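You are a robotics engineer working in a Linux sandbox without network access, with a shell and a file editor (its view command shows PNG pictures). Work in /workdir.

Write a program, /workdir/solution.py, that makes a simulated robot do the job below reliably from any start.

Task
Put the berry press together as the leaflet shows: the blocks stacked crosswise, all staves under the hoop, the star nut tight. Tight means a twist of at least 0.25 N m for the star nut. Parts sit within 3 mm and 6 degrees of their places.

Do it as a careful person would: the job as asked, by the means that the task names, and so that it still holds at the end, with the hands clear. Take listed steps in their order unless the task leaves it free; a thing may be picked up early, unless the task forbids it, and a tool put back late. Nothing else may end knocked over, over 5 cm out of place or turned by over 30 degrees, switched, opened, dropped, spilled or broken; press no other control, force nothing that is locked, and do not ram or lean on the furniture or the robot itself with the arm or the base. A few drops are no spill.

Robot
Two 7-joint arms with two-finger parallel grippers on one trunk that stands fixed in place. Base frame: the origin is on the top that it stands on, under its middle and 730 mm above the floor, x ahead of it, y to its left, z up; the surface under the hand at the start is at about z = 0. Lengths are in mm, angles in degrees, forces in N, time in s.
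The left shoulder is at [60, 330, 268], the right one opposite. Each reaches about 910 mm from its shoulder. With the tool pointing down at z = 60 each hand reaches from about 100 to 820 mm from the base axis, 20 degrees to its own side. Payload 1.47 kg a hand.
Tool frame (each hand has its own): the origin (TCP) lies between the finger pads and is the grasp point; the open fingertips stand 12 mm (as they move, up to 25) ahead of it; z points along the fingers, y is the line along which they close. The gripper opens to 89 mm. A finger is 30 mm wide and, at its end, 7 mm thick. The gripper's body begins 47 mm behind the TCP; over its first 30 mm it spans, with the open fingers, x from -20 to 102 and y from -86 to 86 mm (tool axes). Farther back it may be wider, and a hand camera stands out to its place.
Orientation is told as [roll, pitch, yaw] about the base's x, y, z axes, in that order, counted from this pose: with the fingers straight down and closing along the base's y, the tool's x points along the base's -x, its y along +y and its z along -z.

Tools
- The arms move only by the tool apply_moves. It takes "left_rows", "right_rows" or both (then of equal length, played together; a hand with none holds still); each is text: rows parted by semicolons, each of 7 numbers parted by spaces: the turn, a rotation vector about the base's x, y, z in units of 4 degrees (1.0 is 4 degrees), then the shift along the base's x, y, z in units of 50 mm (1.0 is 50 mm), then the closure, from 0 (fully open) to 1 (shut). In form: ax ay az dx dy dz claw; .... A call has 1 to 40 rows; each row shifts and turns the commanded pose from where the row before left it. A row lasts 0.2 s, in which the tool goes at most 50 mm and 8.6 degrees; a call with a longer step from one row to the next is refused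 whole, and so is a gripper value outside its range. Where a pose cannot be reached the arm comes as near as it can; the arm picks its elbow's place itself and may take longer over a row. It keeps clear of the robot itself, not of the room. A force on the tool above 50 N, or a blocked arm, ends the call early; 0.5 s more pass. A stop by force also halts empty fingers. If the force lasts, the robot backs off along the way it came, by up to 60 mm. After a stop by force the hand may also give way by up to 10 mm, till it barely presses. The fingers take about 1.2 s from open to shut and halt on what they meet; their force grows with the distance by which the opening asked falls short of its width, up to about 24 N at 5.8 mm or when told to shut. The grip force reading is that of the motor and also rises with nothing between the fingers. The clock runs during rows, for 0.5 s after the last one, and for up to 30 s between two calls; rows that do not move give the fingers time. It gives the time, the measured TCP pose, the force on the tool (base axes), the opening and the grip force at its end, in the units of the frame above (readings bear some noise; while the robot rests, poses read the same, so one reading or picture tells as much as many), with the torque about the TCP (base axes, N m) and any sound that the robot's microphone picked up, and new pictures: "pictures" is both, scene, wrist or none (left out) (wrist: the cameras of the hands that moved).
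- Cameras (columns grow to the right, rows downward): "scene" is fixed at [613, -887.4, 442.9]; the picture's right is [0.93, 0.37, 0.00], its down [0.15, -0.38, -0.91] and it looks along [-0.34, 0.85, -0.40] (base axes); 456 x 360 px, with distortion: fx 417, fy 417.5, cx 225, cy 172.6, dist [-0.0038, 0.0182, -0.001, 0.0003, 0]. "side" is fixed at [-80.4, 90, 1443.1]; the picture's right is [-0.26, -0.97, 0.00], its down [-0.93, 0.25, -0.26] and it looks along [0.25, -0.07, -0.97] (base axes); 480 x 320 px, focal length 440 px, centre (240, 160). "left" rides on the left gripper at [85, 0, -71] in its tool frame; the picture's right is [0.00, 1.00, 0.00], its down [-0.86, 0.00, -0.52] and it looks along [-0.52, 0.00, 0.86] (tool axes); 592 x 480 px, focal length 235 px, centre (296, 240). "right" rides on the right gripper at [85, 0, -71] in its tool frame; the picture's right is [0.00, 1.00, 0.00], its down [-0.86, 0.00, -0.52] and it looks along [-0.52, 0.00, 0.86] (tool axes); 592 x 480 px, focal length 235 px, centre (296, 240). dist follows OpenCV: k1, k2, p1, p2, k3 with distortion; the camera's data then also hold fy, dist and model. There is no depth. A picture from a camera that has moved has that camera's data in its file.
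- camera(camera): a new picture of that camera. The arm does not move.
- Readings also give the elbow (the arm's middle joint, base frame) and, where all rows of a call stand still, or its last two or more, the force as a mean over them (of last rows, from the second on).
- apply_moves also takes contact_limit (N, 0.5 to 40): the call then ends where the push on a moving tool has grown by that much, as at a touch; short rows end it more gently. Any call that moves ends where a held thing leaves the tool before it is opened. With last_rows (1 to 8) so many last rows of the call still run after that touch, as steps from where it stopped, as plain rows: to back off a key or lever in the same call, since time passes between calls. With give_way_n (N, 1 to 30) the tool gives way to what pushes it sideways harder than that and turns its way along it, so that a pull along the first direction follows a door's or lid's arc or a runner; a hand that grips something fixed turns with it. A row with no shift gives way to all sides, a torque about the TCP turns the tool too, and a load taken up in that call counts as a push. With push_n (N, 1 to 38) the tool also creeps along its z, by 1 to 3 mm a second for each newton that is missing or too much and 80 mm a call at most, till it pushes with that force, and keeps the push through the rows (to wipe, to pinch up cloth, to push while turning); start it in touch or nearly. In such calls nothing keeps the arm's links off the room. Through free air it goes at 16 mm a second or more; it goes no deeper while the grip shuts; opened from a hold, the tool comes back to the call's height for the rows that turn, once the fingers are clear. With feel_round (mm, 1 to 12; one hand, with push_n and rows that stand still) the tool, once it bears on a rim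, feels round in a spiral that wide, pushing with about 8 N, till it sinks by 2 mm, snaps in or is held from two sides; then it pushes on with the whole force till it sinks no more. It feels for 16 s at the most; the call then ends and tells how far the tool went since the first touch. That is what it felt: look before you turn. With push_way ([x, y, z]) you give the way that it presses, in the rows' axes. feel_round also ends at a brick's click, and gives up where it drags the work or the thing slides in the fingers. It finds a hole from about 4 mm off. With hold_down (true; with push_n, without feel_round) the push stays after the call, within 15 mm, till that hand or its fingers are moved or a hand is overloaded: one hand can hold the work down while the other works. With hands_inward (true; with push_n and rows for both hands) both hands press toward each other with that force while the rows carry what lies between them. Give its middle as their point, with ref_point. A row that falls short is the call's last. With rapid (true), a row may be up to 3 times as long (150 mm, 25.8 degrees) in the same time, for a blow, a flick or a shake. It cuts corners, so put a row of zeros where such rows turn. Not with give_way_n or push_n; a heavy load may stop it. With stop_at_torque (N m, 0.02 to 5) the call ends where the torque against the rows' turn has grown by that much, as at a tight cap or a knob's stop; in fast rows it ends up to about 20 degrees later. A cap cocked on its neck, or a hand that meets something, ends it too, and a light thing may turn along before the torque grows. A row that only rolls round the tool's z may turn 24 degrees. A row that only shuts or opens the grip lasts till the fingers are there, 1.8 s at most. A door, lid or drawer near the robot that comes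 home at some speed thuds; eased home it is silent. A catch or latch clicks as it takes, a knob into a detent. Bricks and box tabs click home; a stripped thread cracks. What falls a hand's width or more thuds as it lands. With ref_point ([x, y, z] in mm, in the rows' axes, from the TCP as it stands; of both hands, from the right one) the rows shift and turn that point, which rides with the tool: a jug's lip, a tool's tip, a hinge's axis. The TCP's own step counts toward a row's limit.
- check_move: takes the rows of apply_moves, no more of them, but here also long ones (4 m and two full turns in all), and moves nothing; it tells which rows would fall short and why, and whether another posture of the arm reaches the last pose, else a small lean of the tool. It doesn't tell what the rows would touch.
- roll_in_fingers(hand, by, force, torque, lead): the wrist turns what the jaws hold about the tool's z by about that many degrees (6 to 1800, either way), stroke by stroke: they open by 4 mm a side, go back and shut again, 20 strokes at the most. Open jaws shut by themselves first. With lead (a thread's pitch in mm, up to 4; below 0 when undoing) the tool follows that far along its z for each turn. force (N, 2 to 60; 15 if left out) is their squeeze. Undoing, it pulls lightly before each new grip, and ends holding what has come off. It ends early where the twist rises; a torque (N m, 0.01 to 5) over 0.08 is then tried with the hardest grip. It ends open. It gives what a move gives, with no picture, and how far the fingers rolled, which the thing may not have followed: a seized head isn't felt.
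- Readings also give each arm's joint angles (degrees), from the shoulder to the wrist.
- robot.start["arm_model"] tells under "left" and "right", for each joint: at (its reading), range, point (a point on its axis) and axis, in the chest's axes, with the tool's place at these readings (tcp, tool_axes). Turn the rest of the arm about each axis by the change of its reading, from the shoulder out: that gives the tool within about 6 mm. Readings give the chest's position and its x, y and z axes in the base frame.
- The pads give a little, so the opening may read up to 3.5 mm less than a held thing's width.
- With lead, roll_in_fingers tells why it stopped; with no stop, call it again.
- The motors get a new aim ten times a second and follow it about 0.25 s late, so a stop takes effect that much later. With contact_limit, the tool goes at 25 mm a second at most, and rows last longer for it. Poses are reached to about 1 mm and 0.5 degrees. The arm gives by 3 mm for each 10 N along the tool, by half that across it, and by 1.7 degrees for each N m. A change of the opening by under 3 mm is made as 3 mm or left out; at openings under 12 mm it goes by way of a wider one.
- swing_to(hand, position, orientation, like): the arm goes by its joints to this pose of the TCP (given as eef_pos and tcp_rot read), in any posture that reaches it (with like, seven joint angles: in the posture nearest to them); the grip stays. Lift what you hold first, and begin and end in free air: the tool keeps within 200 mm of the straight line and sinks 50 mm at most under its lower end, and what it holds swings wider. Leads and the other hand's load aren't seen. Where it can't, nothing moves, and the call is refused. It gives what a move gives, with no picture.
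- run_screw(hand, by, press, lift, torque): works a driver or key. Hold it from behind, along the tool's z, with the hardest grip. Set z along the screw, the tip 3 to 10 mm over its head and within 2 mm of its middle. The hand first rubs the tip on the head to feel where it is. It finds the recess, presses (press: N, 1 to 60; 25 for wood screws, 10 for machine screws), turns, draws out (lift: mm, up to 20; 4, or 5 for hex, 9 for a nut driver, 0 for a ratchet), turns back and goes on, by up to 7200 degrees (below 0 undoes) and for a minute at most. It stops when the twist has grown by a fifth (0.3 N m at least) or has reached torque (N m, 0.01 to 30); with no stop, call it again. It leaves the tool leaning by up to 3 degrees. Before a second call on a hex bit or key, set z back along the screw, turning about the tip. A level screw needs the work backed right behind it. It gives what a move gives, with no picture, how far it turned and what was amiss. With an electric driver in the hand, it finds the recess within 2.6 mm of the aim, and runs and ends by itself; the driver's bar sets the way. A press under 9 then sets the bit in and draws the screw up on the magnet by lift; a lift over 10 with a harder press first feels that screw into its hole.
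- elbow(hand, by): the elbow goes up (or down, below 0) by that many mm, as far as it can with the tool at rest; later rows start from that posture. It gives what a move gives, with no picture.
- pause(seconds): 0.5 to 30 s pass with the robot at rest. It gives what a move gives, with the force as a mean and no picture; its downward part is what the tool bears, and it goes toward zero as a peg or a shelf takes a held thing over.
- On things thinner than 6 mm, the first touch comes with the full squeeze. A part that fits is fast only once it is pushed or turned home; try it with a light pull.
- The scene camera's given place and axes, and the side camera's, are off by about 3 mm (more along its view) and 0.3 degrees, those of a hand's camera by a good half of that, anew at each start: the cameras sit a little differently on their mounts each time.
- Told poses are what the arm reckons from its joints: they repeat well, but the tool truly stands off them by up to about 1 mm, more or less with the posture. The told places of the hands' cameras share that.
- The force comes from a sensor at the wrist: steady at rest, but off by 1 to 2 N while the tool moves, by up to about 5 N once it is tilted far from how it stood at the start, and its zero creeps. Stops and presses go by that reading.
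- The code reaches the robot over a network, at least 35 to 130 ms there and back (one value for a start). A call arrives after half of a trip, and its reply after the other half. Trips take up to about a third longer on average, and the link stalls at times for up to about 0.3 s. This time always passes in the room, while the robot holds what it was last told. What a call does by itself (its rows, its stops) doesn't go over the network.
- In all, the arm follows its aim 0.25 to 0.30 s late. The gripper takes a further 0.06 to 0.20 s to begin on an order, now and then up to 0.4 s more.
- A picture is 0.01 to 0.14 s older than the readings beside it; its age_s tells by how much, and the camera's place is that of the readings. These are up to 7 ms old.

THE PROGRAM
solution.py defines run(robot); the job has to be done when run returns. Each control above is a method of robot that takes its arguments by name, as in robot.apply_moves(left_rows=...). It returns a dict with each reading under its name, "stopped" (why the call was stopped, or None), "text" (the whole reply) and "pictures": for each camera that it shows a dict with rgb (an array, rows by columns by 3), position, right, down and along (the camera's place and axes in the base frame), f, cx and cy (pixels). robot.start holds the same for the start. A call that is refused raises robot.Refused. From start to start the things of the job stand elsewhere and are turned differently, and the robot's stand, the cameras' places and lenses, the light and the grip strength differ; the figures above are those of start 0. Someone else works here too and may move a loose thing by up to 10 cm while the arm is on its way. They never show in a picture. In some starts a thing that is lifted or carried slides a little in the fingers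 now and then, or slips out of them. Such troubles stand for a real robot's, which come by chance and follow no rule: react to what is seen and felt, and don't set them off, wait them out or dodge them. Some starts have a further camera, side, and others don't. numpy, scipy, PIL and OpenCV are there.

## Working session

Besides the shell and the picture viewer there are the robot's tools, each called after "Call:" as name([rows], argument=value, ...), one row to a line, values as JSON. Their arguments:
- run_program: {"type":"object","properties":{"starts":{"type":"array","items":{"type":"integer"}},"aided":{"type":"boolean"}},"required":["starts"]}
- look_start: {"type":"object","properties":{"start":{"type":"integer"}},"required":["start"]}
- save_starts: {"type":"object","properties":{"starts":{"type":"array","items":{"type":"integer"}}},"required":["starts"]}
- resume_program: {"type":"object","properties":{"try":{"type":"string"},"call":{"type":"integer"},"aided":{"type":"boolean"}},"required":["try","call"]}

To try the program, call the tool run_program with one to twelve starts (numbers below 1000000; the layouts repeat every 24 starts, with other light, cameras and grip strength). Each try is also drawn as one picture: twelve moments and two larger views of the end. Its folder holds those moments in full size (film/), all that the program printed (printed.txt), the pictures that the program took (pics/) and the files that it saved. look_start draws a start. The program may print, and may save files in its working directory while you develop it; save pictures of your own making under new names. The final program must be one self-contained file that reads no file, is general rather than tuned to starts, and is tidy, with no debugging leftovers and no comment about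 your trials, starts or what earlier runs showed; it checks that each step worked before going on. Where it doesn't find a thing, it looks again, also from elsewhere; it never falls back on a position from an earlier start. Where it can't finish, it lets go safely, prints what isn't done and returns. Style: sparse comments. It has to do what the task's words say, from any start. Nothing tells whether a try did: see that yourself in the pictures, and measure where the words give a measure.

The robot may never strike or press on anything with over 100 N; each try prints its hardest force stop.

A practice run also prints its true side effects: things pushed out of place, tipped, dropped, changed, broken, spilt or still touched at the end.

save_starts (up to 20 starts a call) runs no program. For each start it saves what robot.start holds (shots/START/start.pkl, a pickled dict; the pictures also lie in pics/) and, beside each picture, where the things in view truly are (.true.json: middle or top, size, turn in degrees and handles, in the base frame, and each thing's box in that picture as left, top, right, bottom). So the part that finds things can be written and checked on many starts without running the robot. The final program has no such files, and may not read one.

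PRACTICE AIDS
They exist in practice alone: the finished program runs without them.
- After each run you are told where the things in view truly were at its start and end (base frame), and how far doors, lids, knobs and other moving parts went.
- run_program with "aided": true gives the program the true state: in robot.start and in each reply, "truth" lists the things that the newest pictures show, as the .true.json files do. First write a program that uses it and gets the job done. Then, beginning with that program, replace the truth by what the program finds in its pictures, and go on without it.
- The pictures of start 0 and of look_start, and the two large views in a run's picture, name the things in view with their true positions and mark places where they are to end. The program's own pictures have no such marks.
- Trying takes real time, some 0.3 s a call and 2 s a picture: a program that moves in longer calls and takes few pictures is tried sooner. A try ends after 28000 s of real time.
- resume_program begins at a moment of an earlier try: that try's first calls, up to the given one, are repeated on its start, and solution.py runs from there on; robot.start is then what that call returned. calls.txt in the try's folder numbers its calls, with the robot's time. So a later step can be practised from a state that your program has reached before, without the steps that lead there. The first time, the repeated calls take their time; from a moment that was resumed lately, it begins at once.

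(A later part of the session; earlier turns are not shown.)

Call:
run_program(starts=[78,79,80,81,82,83,84,85,86,93,99,123])

```text
start 78: the program ran to its end; ended at 2180 s after 1717 calls; force stops 0; side effects: none; picture: runs/050_start78/film.png
truly, at the start (base frame, mm): round strainer middle [360.0, 210.0, 18.0], turned -90.0 degrees; half pressing plate middle [393.0, 419.0, 16.0], turned 92.0 degrees; half pressing plate middle [306.0, 360.0, 16.0], turned -90.0 degrees; press block middle [189.0, 398.0, 21.0], turned -67.0 degrees; press block middle [148.0, -58.0, 11.0], turned 113.0 degrees; press block middle [82.0, -163.0, 13.0], turned -126.0 degrees; press block middle [172.0, -275.0, 19.0], turned 63.0 degrees; red thrust disc middle [366.0, -155.0, 13.0], turned -180.0 degrees; basket stave middle [566.0, 199.0, 16.0], turned 106.0 degrees; basket stave middle [498.0, 133.0, 58.0], turned 24.0 degrees; basket stave middle [335.0, 465.0, 50.0], turned 58.0 degrees; basket stave middle [574.0, 450.0, 6.0], turned -84.0 degrees; basket stave middle [580.0, 328.0, 6.0], turned 53.0 degrees; basket stave middle [492.0, -28.0, 58.0], turned -143.0 degrees; basket stave middle [562.0, -84.0, 45.0], turned -26.0 degrees; basket stave middle [577.0, -403.0, 6.0], turned 52.0 degrees
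truly, at the end (base frame, mm): round strainer middle [341.0, 25.0, 46.0], turned -91.0 degrees; half pressing plate middle [314.0, 25.0, 48.0], turned 89.0 degrees; half pressing plate middle [365.0, 23.0, 48.0], turned -92.0 degrees; press block middle [341.0, 4.0, 69.0], turned -180.0 degrees; press block middle [361.0, 26.0, 95.0], turned -90.0 degrees; press block middle [340.0, 46.0, 69.0], turned 180.0 degrees; press block middle [319.0, 26.0, 95.0], turned -90.0 degrees; red thrust disc middle [340.0, 26.0, 113.0], turned -165.0 degrees; basket stave middle [288.0, -13.0, 86.0], turned 126.0 degrees; basket stave middle [392.0, 63.0, 86.0], turned -54.0 degrees; basket stave middle [359.0, 86.0, 86.0], turned -18.0 degrees; basket stave middle [320.0, 86.0, 86.0], turned 18.0 degrees; basket stave middle [320.0, -36.0, 86.0], turned 163.0 degrees; basket stave middle [360.0, -35.0, 86.0], turned -162.0 degrees; basket stave middle [404.0, 25.0, 86.0], turned -90.0 degrees; basket stave middle [276.0, 25.0, 86.0], turned -90.0 degrees
Stopped: no headway with the star nut.
Not done: star nut, tightening the star nut

start 79: the program ran to its end; ended at 1925 s after 1568 calls; force stops 0; side effects: none; picture: runs/050_start79/film.png
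truly, at the start (base frame, mm): round strainer middle [360.0, 110.0, 18.0], turned -90.0 degrees; half pressing plate middle [389.0, 347.0, 16.0], turned 2.0 degrees; half pressing plate middle [281.0, 264.0, 16.0], turned -83.0 degrees; press block middle [111.0, 167.0, 13.0], turned -161.0 degrees; press block middle [151.0, 82.0, 17.0], turned -51.0 degrees; press block middle [110.0, -179.0, 13.0], turned -132.0 degrees; press block middle [201.0, -419.0, 21.0], turned 171.0 degrees; red thrust disc middle [390.0, -245.0, 13.0], turned -90.0 degrees; basket stave middle [465.0, -26.0, 58.0], turned -126.0 degrees; basket stave middle [494.0, 32.0, 58.0], turned -145.0 degrees; basket stave middle [507.0, 194.0, 58.0], turned 76.0 degrees; basket stave middle [506.0, 282.0, 58.0], turned 104.0 degrees; basket stave middle [391.0, 230.0, 58.0], turned -91.0 degrees; basket stave middle [472.0, -68.0, 58.0], turned 173.0 degrees; basket stave middle [558.0, -104.0, 22.0], turned 91.0 degrees; basket stave middle [509.0, -377.0, 58.0], turned -106.0 degrees
truly, at the end (base frame, mm): round strainer middle [340.0, -74.0, 46.0], turned 134.0 degrees; half pressing plate middle [366.0, -74.0, 48.0], turned -90.0 degrees; half pressing plate middle [315.0, -75.0, 48.0], turned 90.0 degrees; press block middle [339.0, -96.0, 69.0], turned -180.0 degrees; press block middle [340.0, -55.0, 69.0], turned 0.0 degrees; press block middle [320.0, -75.0, 95.0], turned 90.0 degrees; press block middle [361.0, -75.0, 95.0], turned -90.0 degrees; red thrust disc middle [340.0, -74.0, 113.0], turned -60.0 degrees; basket stave middle [391.0, -113.0, 86.0], turned -126.0 degrees; basket stave middle [404.0, -75.0, 86.0], turned 91.0 degrees; basket stave middle [359.0, -14.0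, 86.0], turned 162.0 degrees; basket stave middle [392.0, -37.0, 86.0], turned 127.0 degrees; basket stave middle [288.0, -113.0, 86.0], turned -54.0 degrees; basket stave middle [288.0, -38.0, 86.0], turned -126.0 degrees; basket stave middle [276.0, -75.0, 86.0], turned 90.0 degrees; basket stave middle [360.0, -135.0, 86.0], turned -162.0 degrees
Stopped: no headway with the star nut.
Not done: star nut, tightening the star nut

start 80: the program ran to its end; ended at 2360 s after 1713 calls; force stops 0; side effects: none; picture: runs/050_start80/film.png
truly, at the start (base frame, mm): round strainer middle [337.0, 209.0, 18.0], turned -76.0 degrees; half pressing plate middle [421.0, 338.0, 16.0], turned 89.0 degrees; half pressing plate middle [309.0, 428.0, 16.0], turned 45.0 degrees; press block middle [186.0, 368.0, 21.0], turned 139.0 degrees; press block middle [54.0, 124.0, 13.0], turned -14.0 degrees; press block middle [145.0, 63.0, 11.0], turned -111.0 degrees; press block middle [171.0, -300.0, 19.0], turned 56.0 degrees; red thrust disc middle [381.0, -138.0, 13.0], turned 49.0 degrees; basket stave middle [470.0, 62.0, 58.0], turned 121.0 degrees; basket stave middle [484.0, 2.0, 58.0], turned -36.0 degrees; basket stave middle [545.0, 385.0, 50.0], turned 44.0 degrees; basket stave middle [399.0, 430.0, 58.0], turned 10.0 degrees; basket stave middle [543.0, 294.0, 50.0], turned 165.0 degrees; basket stave middle [543.0, -39.0, 11.0], turned -90.0 degrees; basket stave middle [532.0, -161.0, 50.0], turned -59.0 degrees; basket stave middle [470.0, -243.0, 58.0], turned -90.0 degrees
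truly, at the end (base frame, mm): round strainer middle [340.0, 25.0, 46.0], turned -82.0 degrees; half pressing plate middle [314.0, 25.0, 48.0], turned 90.0 degrees; half pressing plate middle [366.0, 25.0, 48.0], turned -89.0 degrees; press block middle [340.0, 5.0, 69.0], turned 0.0 degrees; press block middle [340.0, 46.0, 69.0], turned 180.0 degrees; press block middle [360.0, 25.0, 95.0], turned 90.0 degrees; press block middle [319.0, 25.0, 95.0], turned -90.0 degrees; red thrust disc middle [340.0, 26.0, 113.0], turned 49.0 degrees; basket stave middle [276.0, 25.0, 86.0], turned 90.0 degrees; basket stave middle [360.0, 86.0, 86.0], turned -18.0 degrees; basket stave middle [392.0, 63.0, 86.0], turned -54.0 degrees; basket stave middle [321.0, -36.0, 86.0], turned -18.0 degrees; basket stave middle [288.0, -13.0, 86.0], turned 126.0 degrees; basket stave middle [321.0, 86.0, 86.0], turned 18.0 degrees; basket stave middle [288.0, 62.0, 86.0], turned 54.0 degrees; basket stave middle [404.0, 25.0, 86.0], turned -90.0 degrees
Stopped: no headway with the star nut.
Not done: star nut, tightening the star nut

start 81: the program ran to its end; ended at 2000 s after 1646 calls; force stops 0; side effects: none; picture: runs/050_start81/film.png
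truly, at the start (base frame, mm): round strainer middle [310.0, 260.0, 18.0], turned -90.0 degrees; half pressing plate middle [341.0, 410.0, 16.0], turned -90.0 degrees; half pressing plate middle [226.0, 481.0, 16.0], turned -153.0 degrees; press block middle [109.0, 431.0, 18.0], turned -122.0 degrees; press block middle [99.0, 213.0, 17.0], turned 38.0 degrees; press block middle [163.0, -196.0, 21.0], turned -1.0 degrees; press block middle [1.0, -216.0, 13.0], turned -116.0 degrees; red thrust disc middle [320.0, -80.0, 13.0], turned 160.0 degrees; basket stave middle [480.0, 287.0, 50.0], turned -106.0 degrees; basket stave middle [393.0, 244.0, 58.0], turned -95.0 degrees; basket stave middle [452.0, 373.0, 58.0], turned 120.0 degrees; basket stave middle [328.0, 513.0, 50.0], turned 80.0 degrees; basket stave middle [382.0, 512.0, 50.0], turned 10.0 degrees; basket stave middle [457.0, 85.0, 58.0], turned -22.0 degrees; basket stave middle [428.0, 41.0, 58.0], turned 135.0 degrees; basket stave middle [420.0, -193.0, 58.0], turned -90.0 degrees
truly, at the end (base frame, mm): round strainer middle [290.0, 74.0, 46.0], turned -98.0 degrees; half pressing plate middle [317.0, 75.0, 48.0], turned -90.0 degrees; half pressing plate middle [266.0, 73.0, 48.0], turned 90.0 degrees; press block middle [267.0, 74.0, 95.0], turned -90.0 degrees; press block middle [312.0, 75.0, 95.0], turned -90.0 degrees; press block middle [290.0, 97.0, 69.0], turned 0.0 degrees; press block middle [291.0, 55.0, 69.0], turned 179.0 degrees; red thrust disc middle [290.0, 75.0, 113.0], turned 161.0 degrees; basket stave middle [342.0, 112.0, 86.0], turned 126.0 degrees; basket stave middle [270.0, 14.0, 86.0], turned -17.0 degrees; basket stave middle [354.0, 75.0, 86.0], turned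 90.0 degrees; basket stave middle [270.0, 135.0, 86.0], turned 18.0 degrees; basket stave middle [226.0, 75.0, 86.0], turned -90.0 degrees; basket stave middle [238.0, 37.0, 86.0], turned -54.0 degrees; basket stave middle [310.0, 135.0, 86.0], turned 162.0 degrees; basket stave middle [341.0, 37.0, 86.0], turned -126.0 degrees
Stopped: no headway with the star nut.
Not done: star nut, tightening the star nut

start 82: the program ran to its end; ended at 2471 s after 1969 calls; force stops 0; side effects: none; picture: runs/050_start82/film.png
truly, at the start (base frame, mm): round strainer middle [286.0, 174.0, 18.0], turned 6.0 degrees; half pressing plate middle [341.0, 310.0, 16.0], turned -90.0 degrees; half pressing plate middle [232.0, 359.0, 16.0], turned 76.0 degrees; press block middle [147.0, 258.0, 21.0], turned 24.0 degrees; press block middle [98.0, 50.0, 17.0], turned 12.0 degrees; press block middle [92.0, -75.0, 11.0], turned 119.0 degrees; press block middle [-28.0, -240.0, 13.0], turned 139.0 degrees; red thrust disc middle [340.0, -195.0, 13.0], turned -90.0 degrees; basket stave middle [424.0, 84.0, 58.0], turned 173.0 degrees; basket stave middle [373.0, 140.0, 58.0], turned 31.0 degrees; basket stave middle [476.0, 408.0, 50.0], turned -91.0 degrees; basket stave middle [493.0, 276.0, 50.0], turned -118.0 degrees; basket stave middle [477.0, 361.0, 50.0], turned 35.0 degrees; basket stave middle [508.0, -178.0, 27.0], turned -99.0 degrees; basket stave middle [441.0, -113.0, 58.0], turned 112.0 degrees; basket stave middle [533.0, -364.0, 6.0], turned 74.0 degrees
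truly, at the end (base frame, mm): round strainer middle [290.0, -25.0, 46.0], turned 126.0 degrees; half pressing plate middle [317.0, -24.0, 48.0], turned -90.0 degrees; half pressing plate middle [265.0, -24.0, 48.0], turned 90.0 degrees; press block middle [291.0, -44.0, 69.0], turned 0.0 degrees; press block middle [311.0, -24.0, 95.0], turned 90.0 degrees; press block middle [290.0, -6.0, 69.0], turned -1.0 degrees; press block middle [269.0, -24.0, 95.0], turned 90.0 degrees; red thrust disc middle [290.0, -25.0, 113.0], turned -90.0 degrees; basket stave middle [226.0, -25.0, 86.0], turned 89.0 degrees; basket stave middle [310.0, 36.0, 86.0], turned -18.0 degrees; basket stave middle [354.0, -25.0, 86.0], turned 90.0 degrees; basket stave middle [342.0, 13.0, 86.0], turned 126.0 degrees; basket stave middle [238.0, -62.0, 86.0], turned -54.0 degrees; basket stave middle [270.0, -85.0, 86.0], turned -18.0 degrees; basket stave middle [310.0, -86.0, 86.0], turned 18.0 degrees; basket stave middle [270.0, 36.0, 86.0], turned -162.0 degrees
Stopped: no headway with the star nut.
Not done: star nut, tightening the star nut

start 83: the program ran to its end; ended at 1893 s after 1585 calls; force stops 0; side effects: none; picture: runs/050_start83/film.png
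truly, at the start (base frame, mm): round strainer middle [360.0, 110.0, 18.0], turned -90.0 degrees; half pressing plate middle [388.0, 231.0, 16.0], turned 3.0 degrees; half pressing plate middle [297.0, 318.0, 16.0], turned 175.0 degrees; press block middle [130.0, 218.0, 13.0], turned -119.0 degrees; press block middle [163.0, 43.0, 19.0], turned -149.0 degrees; press block middle [200.0, -211.0, 21.0], turned -158.0 degrees; press block middle [191.0, -396.0, 21.0], turned -21.0 degrees; red thrust disc middle [379.0, -272.0, 13.0], turned -101.0 degrees; basket stave middle [533.0, 26.0, 50.0], turned -110.0 degrees; basket stave middle [470.0, 139.0, 58.0], turned -90.0 degrees; basket stave middle [542.0, 235.0, 50.0], turned -173.0 degrees; basket stave middle [536.0, 340.0, 50.0], turned -118.0 degrees; basket stave middle [534.0, 187.0, 50.0], turned 74.0 degrees; basket stave middle [493.0, -48.0, 58.0], turned -145.0 degrees; basket stave middle [561.0, -264.0, 11.0], turned -84.0 degrees; basket stave middle [470.0, -343.0, 58.0], turned -90.0 degrees
truly, at the end (base frame, mm): round strainer middle [340.0, -74.0, 46.0], turned 127.0 degrees; half pressing plate middle [367.0, -76.0, 48.0], turned -92.0 degrees; half pressing plate middle [315.0, -74.0, 48.0], turned 88.0 degrees; press block middle [318.0, -74.0, 95.0], turned -90.0 degrees; press block middle [340.0, -96.0, 69.0], turned -180.0 degrees; press block middle [339.0, -56.0, 69.0], turned 180.0 degrees; press block middle [361.0, -76.0, 95.0], turned -90.0 degrees; red thrust disc middle [341.0, -75.0, 113.0], turned -87.0 degrees; basket stave middle [276.0, -75.0, 86.0], turned -90.0 degrees; basket stave middle [392.0, -37.0, 86.0], turned -54.0 degrees; basket stave middle [288.0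, -113.0, 86.0], turned 126.0 degrees; basket stave middle [404.0, -75.0, 86.0], turned 90.0 degrees; basket stave middle [359.0, -14.0, 86.0], turned 162.0 degrees; basket stave middle [392.0, -112.0, 86.0], turned -126.0 degrees; basket stave middle [321.0, -14.0, 86.0], turned 18.0 degrees; basket stave middle [360.0, -136.0, 86.0], turned 19.0 degrees
Stopped: no headway with the star nut.
Not done: star nut, tightening the star nut

start 84: the program ran to its end; ended at 1451 s after 823 calls; force stops 0; side effects: none; picture: runs/050_start84/film.png
truly, at the start (base frame, mm): round strainer middle [360.0, 110.0, 18.0], turned -90.0 degrees; half pressing plate middle [391.0, 260.0, 16.0], turned -90.0 degrees; half pressing plate middle [306.0, 260.0, 16.0], turned -90.0 degrees; press block middle [67.0, 195.0, 13.0], turned -15.0 degrees; press block middle [182.0, 105.0, 21.0], turned -62.0 degrees; press block middle [120.0, -158.0, 13.0], turned -155.0 degrees; press block middle [249.0, -309.0, 21.0], turned -173.0 degrees; red thrust disc middle [390.0, -245.0, 13.0], turned -90.0 degrees; basket stave middle [506.0, 133.0, 58.0], turned -80.0 degrees; basket stave middle [561.0, 7.0, 14.0], turned 94.0 degrees; basket stave middle [470.0, 193.0, 58.0], turned -90.0 degrees; basket stave middle [506.0, 315.0, 58.0], turned -158.0 degrees; basket stave middle [543.0, 255.0, 50.0], turned 115.0 degrees; basket stave middle [459.0, -53.0, 58.0], turned -95.0 degrees; basket stave middle [501.0, -136.0, 58.0], turned 100.0 degrees; basket stave middle [470.0, -343.0, 58.0], turned -90.0 degrees
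truly, at the end (base frame, mm): round strainer middle [340.0, -75.0, 45.0], turned 128.0 degrees; half pressing plate middle [314.0, -75.0, 48.0], turned 88.0 degrees; half pressing plate middle [366.0, -76.0, 48.0], turned -93.0 degrees; press block middle [361.0, -75.0, 95.0], turned 90.0 degrees; press block middle [340.0, -96.0, 69.0], turned 0.0 degrees; press block middle [341.0, -55.0, 69.0], turned -180.0 degrees; press block middle [319.0, -75.0, 95.0], turned 90.0 degrees; red thrust disc middle [340.0, -75.0, 113.0], turned -60.0 degrees; basket stave middle [392.0, -37.0, 86.0], turned -55.0 degrees; basket stave middle [392.0, -112.0, 86.0], turned 54.0 degrees; basket stave middle [289.0, -113.0, 86.0], turned -54.0 degrees; basket stave middle [276.0, -75.0, 86.0], turned 90.0 degrees; basket stave middle [360.0, -14.0, 86.0], turned 162.0 degrees; basket stave middle [360.0, -135.0, 86.0], turned -162.0 degrees; basket stave middle [288.0, -37.0, 86.0], turned 54.0 degrees; basket stave middle [404.0, -75.0, 86.0], turned 90.0 degrees
The press is put together and the star nut is tight.

start 85: the program ran to its end; ended at 1265 s after 658 calls; force stops 0; side effects: none; picture: runs/050_start85/film.png
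truly, at the start (base frame, mm): round strainer middle [360.0, 160.0, 18.0], turned -90.0 degrees; half pressing plate middle [427.0, 406.0, 14.0], turned -180.0 degrees; half pressing plate middle [300.0, 293.0, 16.0], turned -94.0 degrees; press block middle [153.0, 246.0, 18.0], turned 160.0 degrees; press block middle [69.0, 101.0, 13.0], turned -140.0 degrees; press block middle [194.0, -259.0, 21.0], turned 22.0 degrees; press block middle [193.0, -345.0, 21.0], turned 8.0 degrees; red thrust disc middle [407.0, -210.0, 13.0], turned 32.0 degrees; basket stave middle [441.0, 98.0, 58.0], turned -159.0 degrees; basket stave middle [489.0, 5.0, 58.0], turned 95.0 degrees; basket stave middle [508.0, 382.0, 58.0], turned 128.0 degrees; basket stave middle [617.0, 197.0, 50.0], turned -177.0 degrees; basket stave middle [428.0, 260.0, 58.0], turned 168.0 degrees; basket stave middle [498.0, -239.0, 58.0], turned 73.0 degrees; basket stave middle [470.0, -239.0, 58.0], turned -90.0 degrees; basket stave middle [302.0, -276.0, 58.0], turned -118.0 degrees
truly, at the end (base frame, mm): round strainer middle [341.0, -25.0, 45.0], turned 127.0 degrees; half pressing plate middle [315.0, -24.0, 48.0], turned 90.0 degrees; half pressing plate middle [366.0, -25.0, 48.0], turned -91.0 degrees; press block middle [341.0, -5.0, 69.0], turned 0.0 degrees; press block middle [340.0, -45.0, 69.0], turned -1.0 degrees; press block middle [362.0, -24.0, 95.0], turned -90.0 degrees; press block middle [320.0, -24.0, 95.0], turned -90.0 degrees; red thrust disc middle [341.0, -24.0, 113.0], turned 61.0 degrees; basket stave middle [320.0, -86.0, 86.0], turned 162.0 degrees; basket stave middle [392.0, 12.0, 86.0], turned 125.0 degrees; basket stave middle [289.0, -63.0, 86.0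], turned 126.0 degrees; basket stave middle [276.0, -25.0, 86.0], turned 90.0 degrees; basket stave middle [360.0, 36.0, 86.0], turned 162.0 degrees; basket stave middle [289.0, 13.0, 86.0], turned 54.0 degrees; basket stave middle [321.0, 36.0, 86.0], turned -162.0 degrees; basket stave middle [404.0, -25.0, 86.0], turned -90.0 degrees
The press is put together and the star nut is tight.

start 86: the program ran to its end; ended at 1329 s after 706 calls; force stops 0; side effects: none; picture: runs/050_start86/film.png
truly, at the start (base frame, mm): round strainer middle [360.0, 110.0, 18.0], turned -90.0 degrees; half pressing plate middle [391.0, 260.0, 16.0], turned -90.0 degrees; half pressing plate middle [295.0, 309.0, 16.0], turned -72.0 degrees; press block middle [158.0, 283.0, 18.0], turned -120.0 degrees; press block middle [162.0, 2.0, 18.0], turned 147.0 degrees; press block middle [113.0, -155.0, 13.0], turned 23.0 degrees; press block middle [191.0, -372.0, 21.0], turned 176.0 degrees; red thrust disc middle [419.0, -270.0, 13.0], turned -83.0 degrees; basket stave middle [553.0, 8.0, 35.0], turned 25.0 degrees; basket stave middle [540.0, 86.0, 50.0], turned -87.0 degrees; basket stave middle [504.0, 186.0, 58.0], turned 37.0 degrees; basket stave middle [514.0, 351.0, 50.0], turned 149.0 degrees; basket stave middle [545.0, 265.0, 50.0], turned 99.0 degrees; basket stave middle [464.0, -2.0, 58.0], turned -97.0 degrees; basket stave middle [560.0, -284.0, 16.0], turned 9.0 degrees; basket stave middle [503.0, -327.0, 58.0], turned 64.0 degrees
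truly, at the end (base frame, mm): round strainer middle [341.0, -75.0, 45.0], turned 127.0 degrees; half pressing plate middle [366.0, -75.0, 48.0], turned -89.0 degrees; half pressing plate middle [315.0, -74.0, 48.0], turned 90.0 degrees; press block middle [319.0, -75.0, 95.0], turned -90.0 degrees; press block middle [340.0, -54.0, 69.0], turned 180.0 degrees; press block middle [340.0, -96.0, 69.0], turned -180.0 degrees; press block middle [361.0, -74.0, 95.0], turned 90.0 degrees; red thrust disc middle [341.0, -75.0, 113.0], turned -38.0 degrees; basket stave middle [276.0, -75.0, 86.0], turned -90.0 degrees; basket stave middle [289.0, -113.0, 86.0], turned -55.0 degrees; basket stave middle [404.0, -75.0, 86.0], turned -90.0 degrees; basket stave middle [359.0, -14.0, 86.0], turned 162.0 degrees; basket stave middle [392.0, -38.0, 86.0], turned 126.0 degrees; basket stave middle [360.0, -135.0, 86.0], turned -162.0 degrees; basket stave middle [320.0, -135.0, 86.0], turned 162.0 degrees; basket stave middle [289.0, -37.0, 86.0], turned 54.0 degrees
The press is put together and the star nut is tight.

start 93: the program ran to its end; ended at 1310 s after 679 calls; force stops 0; side effects: none; picture: runs/050_start93/film.png
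truly, at the start (base frame, mm): round strainer middle [362.0, 223.0, 18.0], turned 104.0 degrees; half pressing plate middle [391.0, 360.0, 16.0], turned -90.0 degrees; half pressing plate middle [295.0, 415.0, 16.0], turned -121.0 degrees; press block middle [154.0, 288.0, 11.0], turned 95.0 degrees; press block middle [169.0, 158.0, 19.0], turned 113.0 degrees; press block middle [171.0, -207.0, 20.0], turned 155.0 degrees; press block middle [161.0, -292.0, 18.0], turned 141.0 degrees; red thrust disc middle [390.0, -145.0, 13.0], turned -90.0 degrees; basket stave middle [465.0, 95.0, 58.0], turned -116.0 degrees; basket stave middle [556.0, 72.0, 6.0], turned -20.0 degrees; basket stave middle [484.0, 442.0, 58.0], turned -166.0 degrees; basket stave middle [384.0, 441.0, 58.0], turned -36.0 degrees; basket stave middle [496.0, 266.0, 58.0], turned -78.0 degrees; basket stave middle [474.0, 10.0, 58.0], turned 21.0 degrees; basket stave middle [485.0, -34.0, 58.0], turned 128.0 degrees; basket stave middle [506.0, -207.0, 58.0], turned 33.0 degrees
truly, at the end (base frame, mm): round strainer middle [341.0, 25.0, 45.0], turned 98.0 degrees; half pressing plate middle [367.0, 26.0, 48.0], turned -89.0 degrees; half pressing plate middle [315.0, 24.0, 48.0], turned 90.0 degrees; press block middle [340.0, 5.0, 69.0], turned -180.0 degrees; press block middle [360.0, 26.0, 95.0], turned 90.0 degrees; press block middle [341.0, 46.0, 69.0], turned -180.0 degrees; press block middle [319.0, 26.0, 95.0], turned -90.0 degrees; red thrust disc middle [340.0, 26.0, 113.0], turned -75.0 degrees; basket stave middle [392.0, 63.0, 86.0], turned -54.0 degrees; basket stave middle [320.0, 86.0, 86.0], turned 18.0 degrees; basket stave middle [288.0, -13.0, 86.0], turned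 126.0 degrees; basket stave middle [405.0, 26.0, 86.0], turned -90.0 degrees; basket stave middle [276.0, 25.0, 86.0], turned -90.0 degrees; basket stave middle [360.0, 86.0, 86.0], turned -18.0 degrees; basket stave middle [360.0, -35.0, 86.0], turned -162.0 degrees; basket stave middle [288.0, 63.0, 86.0], turned 54.0 degrees
The press is put together and the star nut is tight.

start 99: the program ran to its end; ended at 1497 s after 789 calls; force stops 0; side effects: none; picture: runs/050_start99/film.png
truly, at the start (base frame, mm): round strainer middle [360.0, 110.0, 18.0], turned -90.0 degrees; half pressing plate middle [391.0, 260.0, 16.0], turned -90.0 degrees; half pressing plate middle [291.0, 264.0, 16.0], turned 80.0 degrees; press block middle [48.0, 242.0, 13.0], turned -34.0 degrees; press block middle [154.0, -33.0, 11.0], turned 84.0 degrees; press block middle [149.0, -187.0, 17.0], turned 136.0 degrees; press block middle [159.0, -406.0, 18.0], turned -175.0 degrees; red thrust disc middle [390.0, -245.0, 13.0], turned -90.0 degrees; basket stave middle [506.0, -66.0, 58.0], turned 36.0 degrees; basket stave middle [552.0, 118.0, 6.0], turned -142.0 degrees; basket stave middle [541.0, 239.0, 50.0], turned 11.0 degrees; basket stave middle [538.0, 353.0, 50.0], turned 125.0 degrees; basket stave middle [542.0, 289.0, 50.0], turned 45.0 degrees; basket stave middle [532.0, -130.0, 50.0], turned -88.0 degrees; basket stave middle [519.0, -206.0, 50.0], turned 88.0 degrees; basket stave middle [433.0, -296.0, 58.0], turned -174.0 degrees
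truly, at the end (base frame, mm): round strainer middle [341.0, -75.0, 45.0], turned 134.0 degrees; half pressing plate middle [367.0, -74.0, 48.0], turned -88.0 degrees; half pressing plate middle [315.0, -74.0, 48.0], turned 90.0 degrees; press block middle [361.0, -73.0, 95.0], turned 90.0 degrees; press block middle [341.0, -54.0, 69.0], turned 0.0 degrees; press block middle [340.0, -96.0, 69.0], turned 0.0 degrees; press block middle [319.0, -73.0, 95.0], turned -90.0 degrees; red thrust disc middle [340.0, -75.0, 113.0], turned -60.0 degrees; basket stave middle [391.0, -112.0, 86.0], turned 54.0 degrees; basket stave middle [320.0, -15.0, 86.0], turned -162.0 degrees; basket stave middle [360.0, -14.0, 86.0], turned -18.0 degrees; basket stave middle [391.0, -37.0, 86.0], turned 126.0 degrees; basket stave middle [288.0, -113.0, 86.0], turned -54.0 degrees; basket stave middle [288.0, -37.0, 86.0], turned -126.0 degrees; basket stave middle [320.0, -135.0, 86.0], turned -18.0 degrees; basket stave middle [360.0, -136.0, 86.0], turned -162.0 degrees
The press is put together and the star nut is tight.

start 123: the program ran to its end; ended at 1649 s after 939 calls; force stops 0; side effects: none; picture: runs/050_start123/film.png
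truly, at the start (base frame, mm): round strainer middle [360.0, 110.0, 18.0], turned -90.0 degrees; half pressing plate middle [391.0, 260.0, 16.0], turned -90.0 degrees; half pressing plate middle [291.0, 264.0, 16.0], turned 80.0 degrees; press block middle [48.0, 242.0, 13.0], turned -34.0 degrees; press block middle [154.0, -33.0, 11.0], turned 84.0 degrees; press block middle [149.0, -187.0, 17.0], turned 136.0 degrees; press block middle [159.0, -406.0, 18.0], turned -175.0 degrees; red thrust disc middle [390.0, -245.0, 13.0], turned -90.0 degrees; basket stave middle [506.0, -66.0, 58.0], turned 36.0 degrees; basket stave middle [552.0, 118.0, 6.0], turned -142.0 degrees; basket stave middle [541.0, 239.0, 50.0], turned 11.0 degrees; basket stave middle [538.0, 353.0, 50.0], turned 125.0 degrees; basket stave middle [542.0, 289.0, 50.0], turned 45.0 degrees; basket stave middle [532.0, -130.0, 50.0], turned -88.0 degrees; basket stave middle [519.0, -206.0, 50.0], turned 88.0 degrees; basket stave middle [433.0, -296.0, 58.0], turned -174.0 degrees
truly, at the end (base frame, mm): round strainer middle [340.0, -75.0, 45.0], turned 135.0 degrees; half pressing plate middle [367.0, -74.0, 48.0], turned -90.0 degrees; half pressing plate middle [315.0, -74.0, 48.0], turned 89.0 degrees; press block middle [319.0, -74.0, 95.0], turned 90.0 degrees; press block middle [339.0, -53.0, 69.0], turned 0.0 degrees; press block middle [340.0, -96.0, 69.0], turned 0.0 degrees; press block middle [360.0, -74.0, 95.0], turned -90.0 degrees; red thrust disc middle [340.0, -74.0, 113.0], turned -135.0 degrees; basket stave middle [360.0, -135.0, 86.0], turned 18.0 degrees; basket stave middle [321.0, -14.0, 86.0], turned -162.0 degrees; basket stave middle [288.0, -113.0,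 86.0], turned -54.0 degrees; basket stave middle [360.0, -14.0, 86.0], turned 162.0 degrees; basket stave middle [404.0, -75.0, 86.0], turned -90.0 degrees; basket stave middle [391.0, -112.0, 86.0], turned -126.0 degrees; basket stave middle [320.0, -135.0, 86.0], turned -18.0 degrees; basket stave middle [288.0, -37.0, 86.0], turned -126.0 degrees
The press is put together and the star nut is tight.
```

```bash
cd /workdir; for s in 78 79 80 81 82 83; do echo == $s; n=$(grep 'INJECT drop' runs/050_start$s/log.txt | awk '{print $1}'); ./lg 050_start$s $((n-12)) $((n+140)) | grep -v 'refine\|load ' | cut -c1-170 | head -14; grep SOUND runs/050_start$s/log.txt | tail -2; done
```

```text
== 78
 741  1261 1610   CHECK hoop (340.7 24.7 129.7) y168.0 t0.1 sc0.76L seated (0.6 0.1)  
 741  1261 1610 PLAN star nut 0.1s star nut (280.1 -145.2 32.0) y19.4 t0.0 sc0.67L left final to (340.9 24.9 132.1) gap 29.0 30.0 cost 0.9 0.0 0.6 w 44 op 66 56 tilt 0 0
 753  1288 1635 INJECT drop star nut tilt 45 (296.6 -160.8 219.9)
 754  1289 1637    SOUND ['thud']
 756  1292 1639 TROUBLE injected drop
 757  1293 1640 FIND ([array([ 296.65, -161.  ,  219.93])],) 0
 814  1344 1692 SURVEY  ['(-0.1 0.4 -1.6 -0.1 0.3 0.6)', '(-2.3 2.4 0.4 2.1 -0.5 -0.1)'] missing []
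 814  1344 1692      star nut (251.5 -104.8 31.4) y43.7 t180.0 sc0.80L 
 814  1344 1692 PLAN failed star nut could not make out or take hold of: star nut
 814  1344 1692 TROUBLE could not make out or take hold of: star nut
 814  1344 1692 FIND ([array([ 251.46, -104.83,   31.4 ])],) 1
 754  1289 1637    SOUND ['thud']
== 79
 591  1024 1360   CHECK hoop (342.1 -74.2 130.1) y12.2 t0.0 sc0.78L seated (0.9 0.0)  
 591  1024 1360 PLAN star nut 0.0s star nut (296.7 -245.9 31.7) y30.1 t0.0 sc0.61L left final to (341.6 -74.9 132.1) gap 30.0 30.0 cost 0.9 0.0 0.6 w 44 op 66 56 tilt 0 0
 603  1049 1384 INJECT drop star nut tilt 58 (295.5 -273.1 227.3)
 604  1050 1386    SOUND ['thud']
 606  1053 1387 TROUBLE injected drop
 607  1054 1388 FIND ([array([ 295.76, -272.98,  227.  ])],) 0
 665  1104 1443 SURVEY  ['(2.2 0.5 -4.1 0.2 2.6 0.5)', '(1.4 0.4 -2.0 -0.3 -0.8 -0.6)'] missing []
 665  1104 1443      star nut (305.3 -193.5 31.4) y173.3 t180.0 sc0.59L 
 665  1104 1444 PLAN failed star nut could not make out or take hold of: star nut
 665  1104 1444 TROUBLE could not make out or take hold of: star nut
 665  1104 1444 FIND ([array([ 305.27, -193.5 ,   31.39])],) 1
 604  1050 1386    SOUND ['thud']
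== 80
 735  1128 1437   CHECK hoop (341.0 24.0 129.6) y-120.3 t0.1 sc0.81L seated (1.3 0.1)  
 735  1128 1438 PLAN star nut 0.1s star nut (282.8 -165.8 31.6) y33.9 t0.0 sc0.64L left final to (339.9 24.1 132.1) gap 30.0 30.0 cost 0.8 0.0 0.6 w 44 op 66 56 tilt 0 0
 747  1150 1460 INJECT drop star nut tilt 53 (284.9 -190.7 224.0)
 748  1151 1462    SOUND ['thud']
 750  1154 1465 TROUBLE injected drop
 751  1155 1465 FIND ([array([ 284.96, -190.69,  223.82])],) 0
 809  1201 1517 SURVEY  ['(1.3 -0.2 -2.8 1.7 -0.7 -1.3)', '(1.1 1.1 -1.2 1.3 -1.0 -0.5)'] missing []
 809  1201 1517      star nut (234.3 -66.5 27.8) y41.8 t74.0 sc0.60 
 809  1201 1548 PLAN failed star nut could not make out or take hold of: star nut
 809  1201 1548 TROUBLE could not make out or take hold of: star nut
 809  1201 1548 FIND ([array([234.31, -66.49,  27.84])],) 1
 748  1151 1462    SOUND ['thud']
== 81
 676  1118 1500   CHECK hoop (291.9 73.4 130.4) y12.3 t0.1 sc0.81L seated (0.4 0.1)  
 676  1118 1500 PLAN star nut 0.1s star nut (248.0 -95.2 31.9) y30.3 t0.0 sc0.61L left final to (291.9 73.1 132.1) gap 30.0 30.0 cost 0.9 0.0 0.6 w 44 op 66 56 tilt 0 0
 687  1136 1523 INJECT drop star nut tilt 46 (248.3 -119.4 221.2)
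 688  1138 1526    SOUND ['thud']
 690  1140 1528 TROUBLE injected drop
 691  1141 1529 FIND ([array([ 248.5 , -119.34,  221.13])],) 0
 747  1186 1577 SURVEY  ['(-1.3 1.0 2.1 1.0 1.8 0.9)', '(-0.5 1.6 0.0 -2.6 1.1 1.4)'] missing []
 747  1186 1577      star nut (288.5 -47.3 31.3) y122.8 t180.0 sc0.66L 
 747  1186 1578 PLAN failed star nut could not make out or take hold of: star nut
 747  1186 1578 TROUBLE could not make out or take hold of: star nut
 747  1186 1578 FIND ([array([288.55, -47.35,  31.34])],) 1
 688  1138 1526    SOUND ['thud']
== 82
 995  1545 1940 AUDIT 5
 995  1545 1940   CHECK hoop (289.8 -26.9 128.9) y0.1 t0.0 sc0.80L seated (2.1 0.0)  
 995  1545 1940 PLAN star nut 0.0s star nut (252.0 -180.9 31.5) y22.4 t0.0 sc0.63L left final to (288.7 -25.5 132.1) gap 22.8 30.0 cost 0.9 0.0 0.7 w 44 op 66 56 tilt 0 0
1006  1566 1960 INJECT drop star nut tilt 60 (247.8 -208.4 227.9)
1007  1568 1962    SOUND ['thud']
1009  1571 1964 TROUBLE injected drop
1010  1571 1965 FIND ([array([ 247.68, -208.52,  227.86])],) 0
1067  1618 2013 SURVEY  ['(-1.3 1.0 0.2 -1.6 -0.5 -1.1)', '(0.2 0.8 1.1 0.1 0.3 -2.4)'] missing []
1067  1618 2013      star nut (278.1 -142.7 31.2) y56.9 t180.0 sc0.58L 
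1067  1618 2014 PLAN failed star nut could not make out or take hold of: star nut
1067  1618 2014 TROUBLE could not make out or take hold of: star nut
1067  1618 2014 FIND ([array([ 278.06, -142.65,   31.18])],) 1
1007  1568 1962    SOUND ['thud']
== 83
 610  1038 1333   CHECK hoop (340.3 -75.2 129.7) y-48.6 t0.0 sc0.78L seated (1.2 0.0)  
 610  1038 1333 PLAN star nut 0.1s star nut (296.8 -245.5 31.8) y30.3 t0.0 sc0.64L left final to (339.5 -75.9 132.1) gap 30.0 30.0 cost 0.9 0.0 0.6 w 44 op 66 56 tilt 0 0
 622  1062 1358 INJECT drop star nut tilt 43 (297.4 -266.2 220.3)
 623  1063 1361    SOUND ['thud']
 625  1065 1363 TROUBLE injected drop
 626  1066 1363 FIND ([array([ 297.48, -266.29,  220.45])],) 0
 683  1111 1410 SURVEY  ['(-0.4 -0.2 -0.5 0.3 0.3 -0.7)', '(0.7 0.5 2.1 -1.1 0.9 1.0)'] missing []
 683  1111 1410      star nut (277.8 -193.9 31.3) y-42.1 t180.0 sc0.66L 
 683  1111 1411 PLAN failed star nut could not make out or take hold of: star nut
 683  1111 1411 TROUBLE could not make out or take hold of: star nut
 683  1111 1411 FIND ([array([ 277.82, -193.88,   31.29])],) 1
 623  1063 1361    SOUND ['thud']
```

View /workdir/runs/050_start79/film.png

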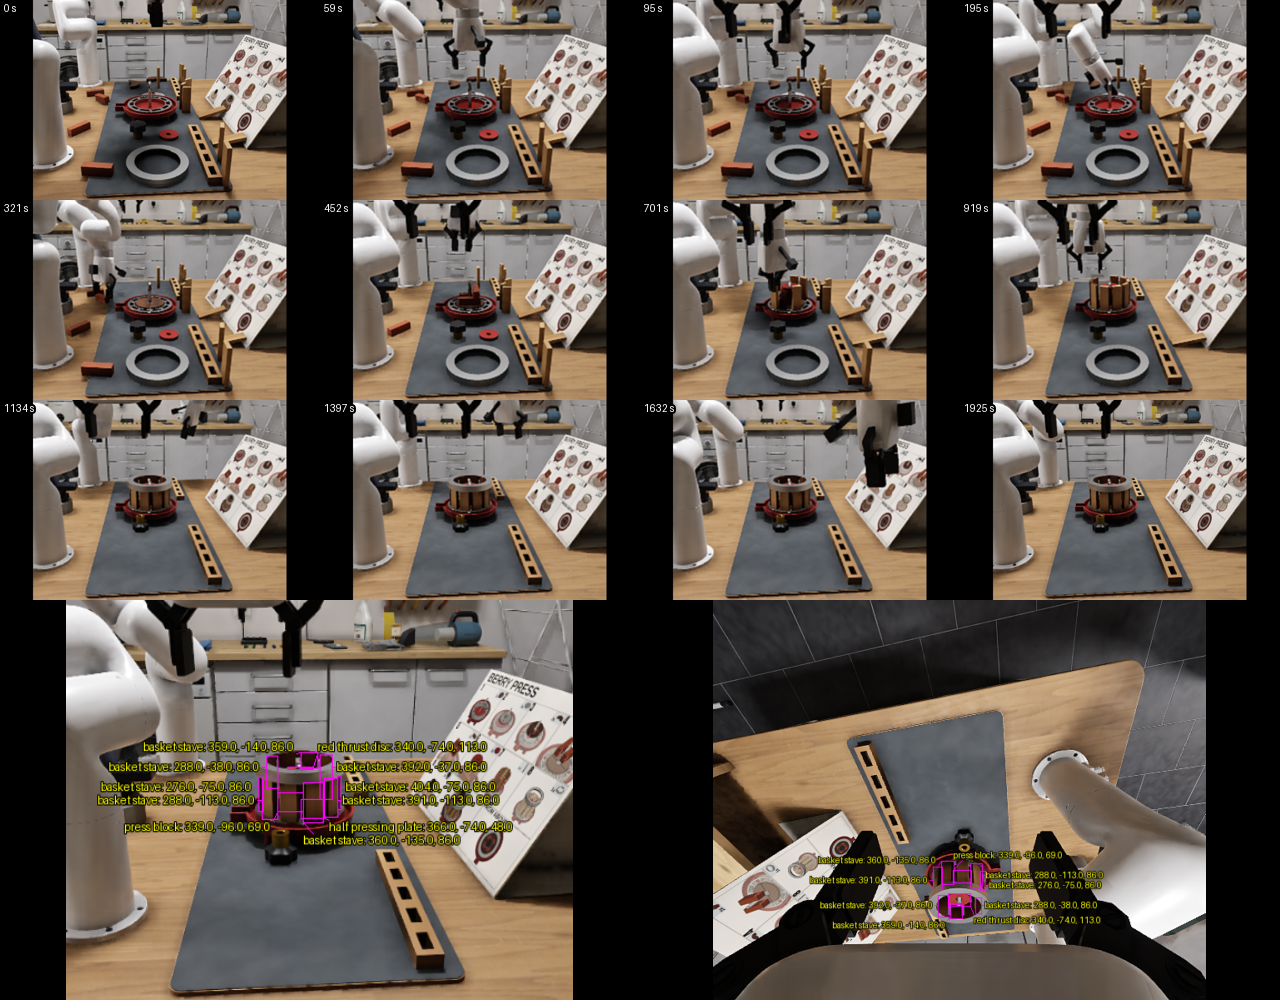

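```bash
cd /workdir && cat t_plan.py; cat vt.py | head -60; for s in 78 79 80 81 82 83; do ls runs/050_start$s/ov/*.state | tail -14 | head -2; done; sed -n 1,75p src/c_shapes.py
```

```text
from vt import *
import sys,types
class FakeRobot:
    def __init__(s,i): s.start=pickle.load(open(f'shots/{i}/start.pkl','rb'))
def setup(i):
    L,E=pickle.load(open(f'/workdir/data/scene{i}.pkl','rb')); K=[]
    for n,t,R,s,lv in L:
        K.append(Thing(SH[n],Pose(t,R),s)); K[-1].level=lv
    J=Job(FakeRobot(i)); J.scene.things=K
    return J
CNT=collections.Counter()
def fswing(a,pose,joints):
    CNT['swing']+=1; a.pose=a.aim=pose; a.joints=joints; return True
def fgo(a,*path,**k):
    for p in path:
        a.joints=a.chain.solve([p],a.joints)[0][0]; a.pose=a.aim=p
Arm.swing=fswing; Arm.go=fgo
def fly(J,m):
    a=m.arm; s=''
    try:
        a.opening=m.pick.opening; J.pilot.fly(a,m.pick.top,m.pick.joints)
    except Trouble as e: s+='[NOWAY pick %s]'%e; fswing(a,m.pick.top,m.pick.joints)
    a.load,a.hold,a.opening=m.thing,m.pick.grasp.pose.inv(),m.pick.grasp.width
    w=wound_back(a,m.put) if m.thing.shape is NUT and isinstance(m.put.pose,Goal) else m.put
    try: J.pilot.fly(a,w.top,w.joints)
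    except Trouble as e: s+='[NOWAY put %s]'%e; fswing(a,w.top,w.joints)
    a.load=None; a.opening=m.put.opening
    return s
def go(i,verbose,stop=None):
    J=setup(i); sc=J.scene; CNT.clear()
    for a in J.arms: fswing(a,a.home,a.home_joints)
    t00=time.time(); txt=''; n=0; tf=0
    while sc.undone():
        st=sc.undone()[0]; t0=time.time()
        try: m=J.plan(st)
        except Trouble as e:
            things=e.things; G=sc.goals(st)
            if stop: return J
            txt+=' FAIL(%s %s)'%(st.shape.name,[t.middle.round() for t in things]); things[0].seat=G[0].seat; things[0].pose=G[0].shifted(-EZ*st.drop); continue
        if isinstance(m,Shove):
            txt+=' SHOVE(%s %s gap %.1f cost %.0f tilt %d)'%(m.arm.name,m.by.round(),m.pick.gap,m.pick.cost,angle(m.pick.hand.R[:,2],-EZ)); m.thing.pose=m.thing.pose.shifted(m.by-4*unit(m.by)); m.thing.moves+=1; continue
        th=m.thing; final=isinstance(m.put.pose,Goal); n+=1
        if verbose: print('%.1fs'%(time.time()-t0),desc(th),m.arm.name,'final' if final else 'aside %s'%m.put.pose.t.round(),'gap %.1f %.1f'%(m.pick.gap,m.put.gap),'cost %.1f %.1f %.1f'%(m.pick.cost,m.pick.grasp.cost,m.put.cost),'w',m.pick.grasp.width,'op',m.pick.opening,m.put.opening,'tilt %d %d'%(angle(m.pick.hand.R[:,2],-EZ),angle(m.put.hand.R[:,2],-EZ)))
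        t1=time.time()
        txt+=' %s%s%d%s'%(th.shape.name[:2] if th.shape is not NUT else 'N',m.arm.name[0].upper(),m.cost,'' if final else '*')+('!' if m.pick.gap<3 else '')+fly(J,m); tf+=time.time()-t1
        th.moves+=1
        if final: th.pose=m.put.pose.shifted(-EZ*st.drop); th.seat=m.put.pose.seat
        else: th.pose=m.put.pose; th.seat=None
    print(i,'%.0fs (fly %.0f) moves %d swings %d'%(time.time()-t00,tf,n,CNT['swing']),txt,flush=True)
if __name__=='__main__':
    for i in sys.argv[1:]: go(int(i),len(sys.argv)==2)
import dev,pickle,time,cv2,numpy as np
from mont import mont
S=dev.load(); globals().update({k:v for k,v in S.__dict__.items() if not k.startswith('__')})
from truth import truth
def mkview(p,M):
    tool=Pose(p['pos'],Rotation.from_euler('xyz',p['rot'],degrees=True).as_matrix()@DOWN)
    v=View(p,M[p['hand']],tool,p['opening']); v.tag=p.get('tag'); return v
def views_of(i):
    M={h:Mount() for h in HANDS}
    return [mkview(p,M) for p in dev.data(i)],M
COL={'stave':(0,255,0),'block':(255,255,0),'base':(0,255,255)}
def draw(view,things,s=2,mask=True):
    im=view.rgb[...,::-1].copy()
    if mask: im[~view.free]=(im[~view.free]*.6+(60,0,0)).astype(np.uint8)
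    im=cv2.resize(im,None,fx=s,fy=s,interpolation=cv2.INTER_CUBIC)
    for t in things:
        m=Match(t,[view],things)
        for u,v in view.project(t.pose(t.shape.points[m.index])):
            cv2.circle(im,(int(((u+.5)*s-.5)*16),int(((v+.5)*s-.5)*16)),14,COL.get(t.shape.name,(255,0,255)),-1,cv2.LINE_AA,4)
    return im
def desc(t):
    R=t.pose.R; return '%-11s %s yaw %6.1f tilt %5.1f sc %.2f'%(t.shape.name,t.pose.t.round(1),heading(R[:,0]),angle(R[:,2],EZ),t.score)
SH={s.name:s for s in (STAND,PRESS,UNDERLAY,RACK,BOARD,HOOP,STRAINER,DISC,PLATE,NUT,BLOCK,STAVE)}
def found(i):
    V,M=views_of(i); L,E=pickle.load(open(f'/workdir/data/found{i}.pkl','rb'))
    for h in M: M[h].error=E[h]
    return V,[Thing(SH[n],Pose(t,R),s) for n,t,R,s in L]
runs/050_start78/ov/0741_plan.state
runs/050_start78/ov/0814_plan.state
runs/050_start79/ov/0591_plan.state
runs/050_start79/ov/0665_plan.state
runs/050_start80/ov/0735_plan.state
runs/050_start80/ov/0809_plan.state
runs/050_start81/ov/0676_plan.state
runs/050_start81/ov/0747_plan.state
runs/050_start82/ov/0995_plan.state
runs/050_start82/ov/1067_plan.state
runs/050_start83/ov/0610_plan.state
runs/050_start83/ov/0683_plan.state
# ---------------------------------------------------------------- shapes

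MAT, MAT_HALF = 8.0, vec(163.5, 419)
SLOT_RADIUS, SLOT_FLOOR, RING_TOP, SPINDLE_TOP = 64.0, 28.2, 43.0, 125.3
NUT_HEIGHT, NUT_ON_TIP = 47.0, 121.0


class Shape:
    """A thing's edges (to see it), skin points (to keep clear of it) and inner boxes (which hide others)."""

    def __init__(self, name, count=1, colour=None, convincing=0.5):
        self.name, self.count, self.colour, self.convincing = name, count, colour, convincing
        self.points, self.tangents, self.skin = np.empty((3, 0, 3))
        self.faces, self.solids = np.empty((2, 0, 2, 3))
        self.smooth = np.empty(0, bool)

    def line(self, start, end, faces, step, smooth=False):
        length = norm(end - start)
        count = max(4 if length > 10 else 1, round(length / step))
        self.points = np.r_[self.points, start + np.outer((np.arange(count) + 0.5) / count, end - start)]
        self.tangents = np.r_[self.tangents, [unit(end - start)] * count]
        self.faces = np.r_[self.faces, [faces] * count]
        self.smooth = np.r_[self.smooth, [smooth] * count]

    def wall(self, corners, low, high, step=5.0):
        """A round wall, which shows an edge only where it turns away from the eye."""
        outward = unit(np.cross(np.roll(corners, -1, 0) - corners, EZ))
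        for corner, faces in zip(corners, zip(np.roll(outward, 1, 0), outward)):
            self.line(corner + low * EZ, corner + high * EZ, faces, step, smooth=True)
        return self

    def outline(self, corners, z, step=6.0, up=EZ, closed=True):
        """A level edge that runs with the material on its left."""
        corners = corners + z * EZ
        for a, b in list(zip(corners, np.roll(corners, -1, 0)))[:None if closed else -1]:
            outward = unit(np.cross(b - a, EZ))
            self.line(a, b, (up, outward), step)
        return self

    def pad(self, corners, low, high, step=4.0):
        """Skin on the walls and the top of a convex prism."""
        middle = corners.mean(0)
        rim = np.concatenate([np.linspace(a, b, int(norm(b - a) / step) + 1, endpoint=False)
                              for a, b in zip(corners, np.roll(corners, -1, 0))])
        walls = [rim + z * EZ for z in np.linspace(low, high, int((high - low) / step / 1.5) + 2)]
        rings = np.linspace(0, 1, int(norm(rim - middle).min() / step / 2) + 1, endpoint=False)
        top = [middle + share * (rim[::2] - middle) + high * EZ for share in rings]
        self.skin = np.concatenate([self.skin, *walls, *top])
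        return self

    def rings(self, radii, z):
        self.skin = np.concatenate([self.skin] + [circle(radius, step=4) + z * EZ for radius in radii])
        return self

    def solid(self, half_x, half_y, low, high, x=0.0, y=0.0):
        self.solids = np.r_[self.solids, [[(x, y, (low + high) / 2), (half_x, half_y, (high - low) / 2)]]]
        return self

    def middle(self):
        return (self.skin.min(0) + self.skin.max(0)) / 2

    def radius(self):
        return norm(self.skin - self.middle).max()

    def core(self):
        """Points a little under the skin."""
        inside = self.middle + np.clip(self.skin - self.middle, -self.inset, self.inset)
        return inside[::1 + len(inside) // 300]

    def inset(self):
        return np.maximum(np.ptp(self.skin, axis=0) / 2 - 3, 0)
```

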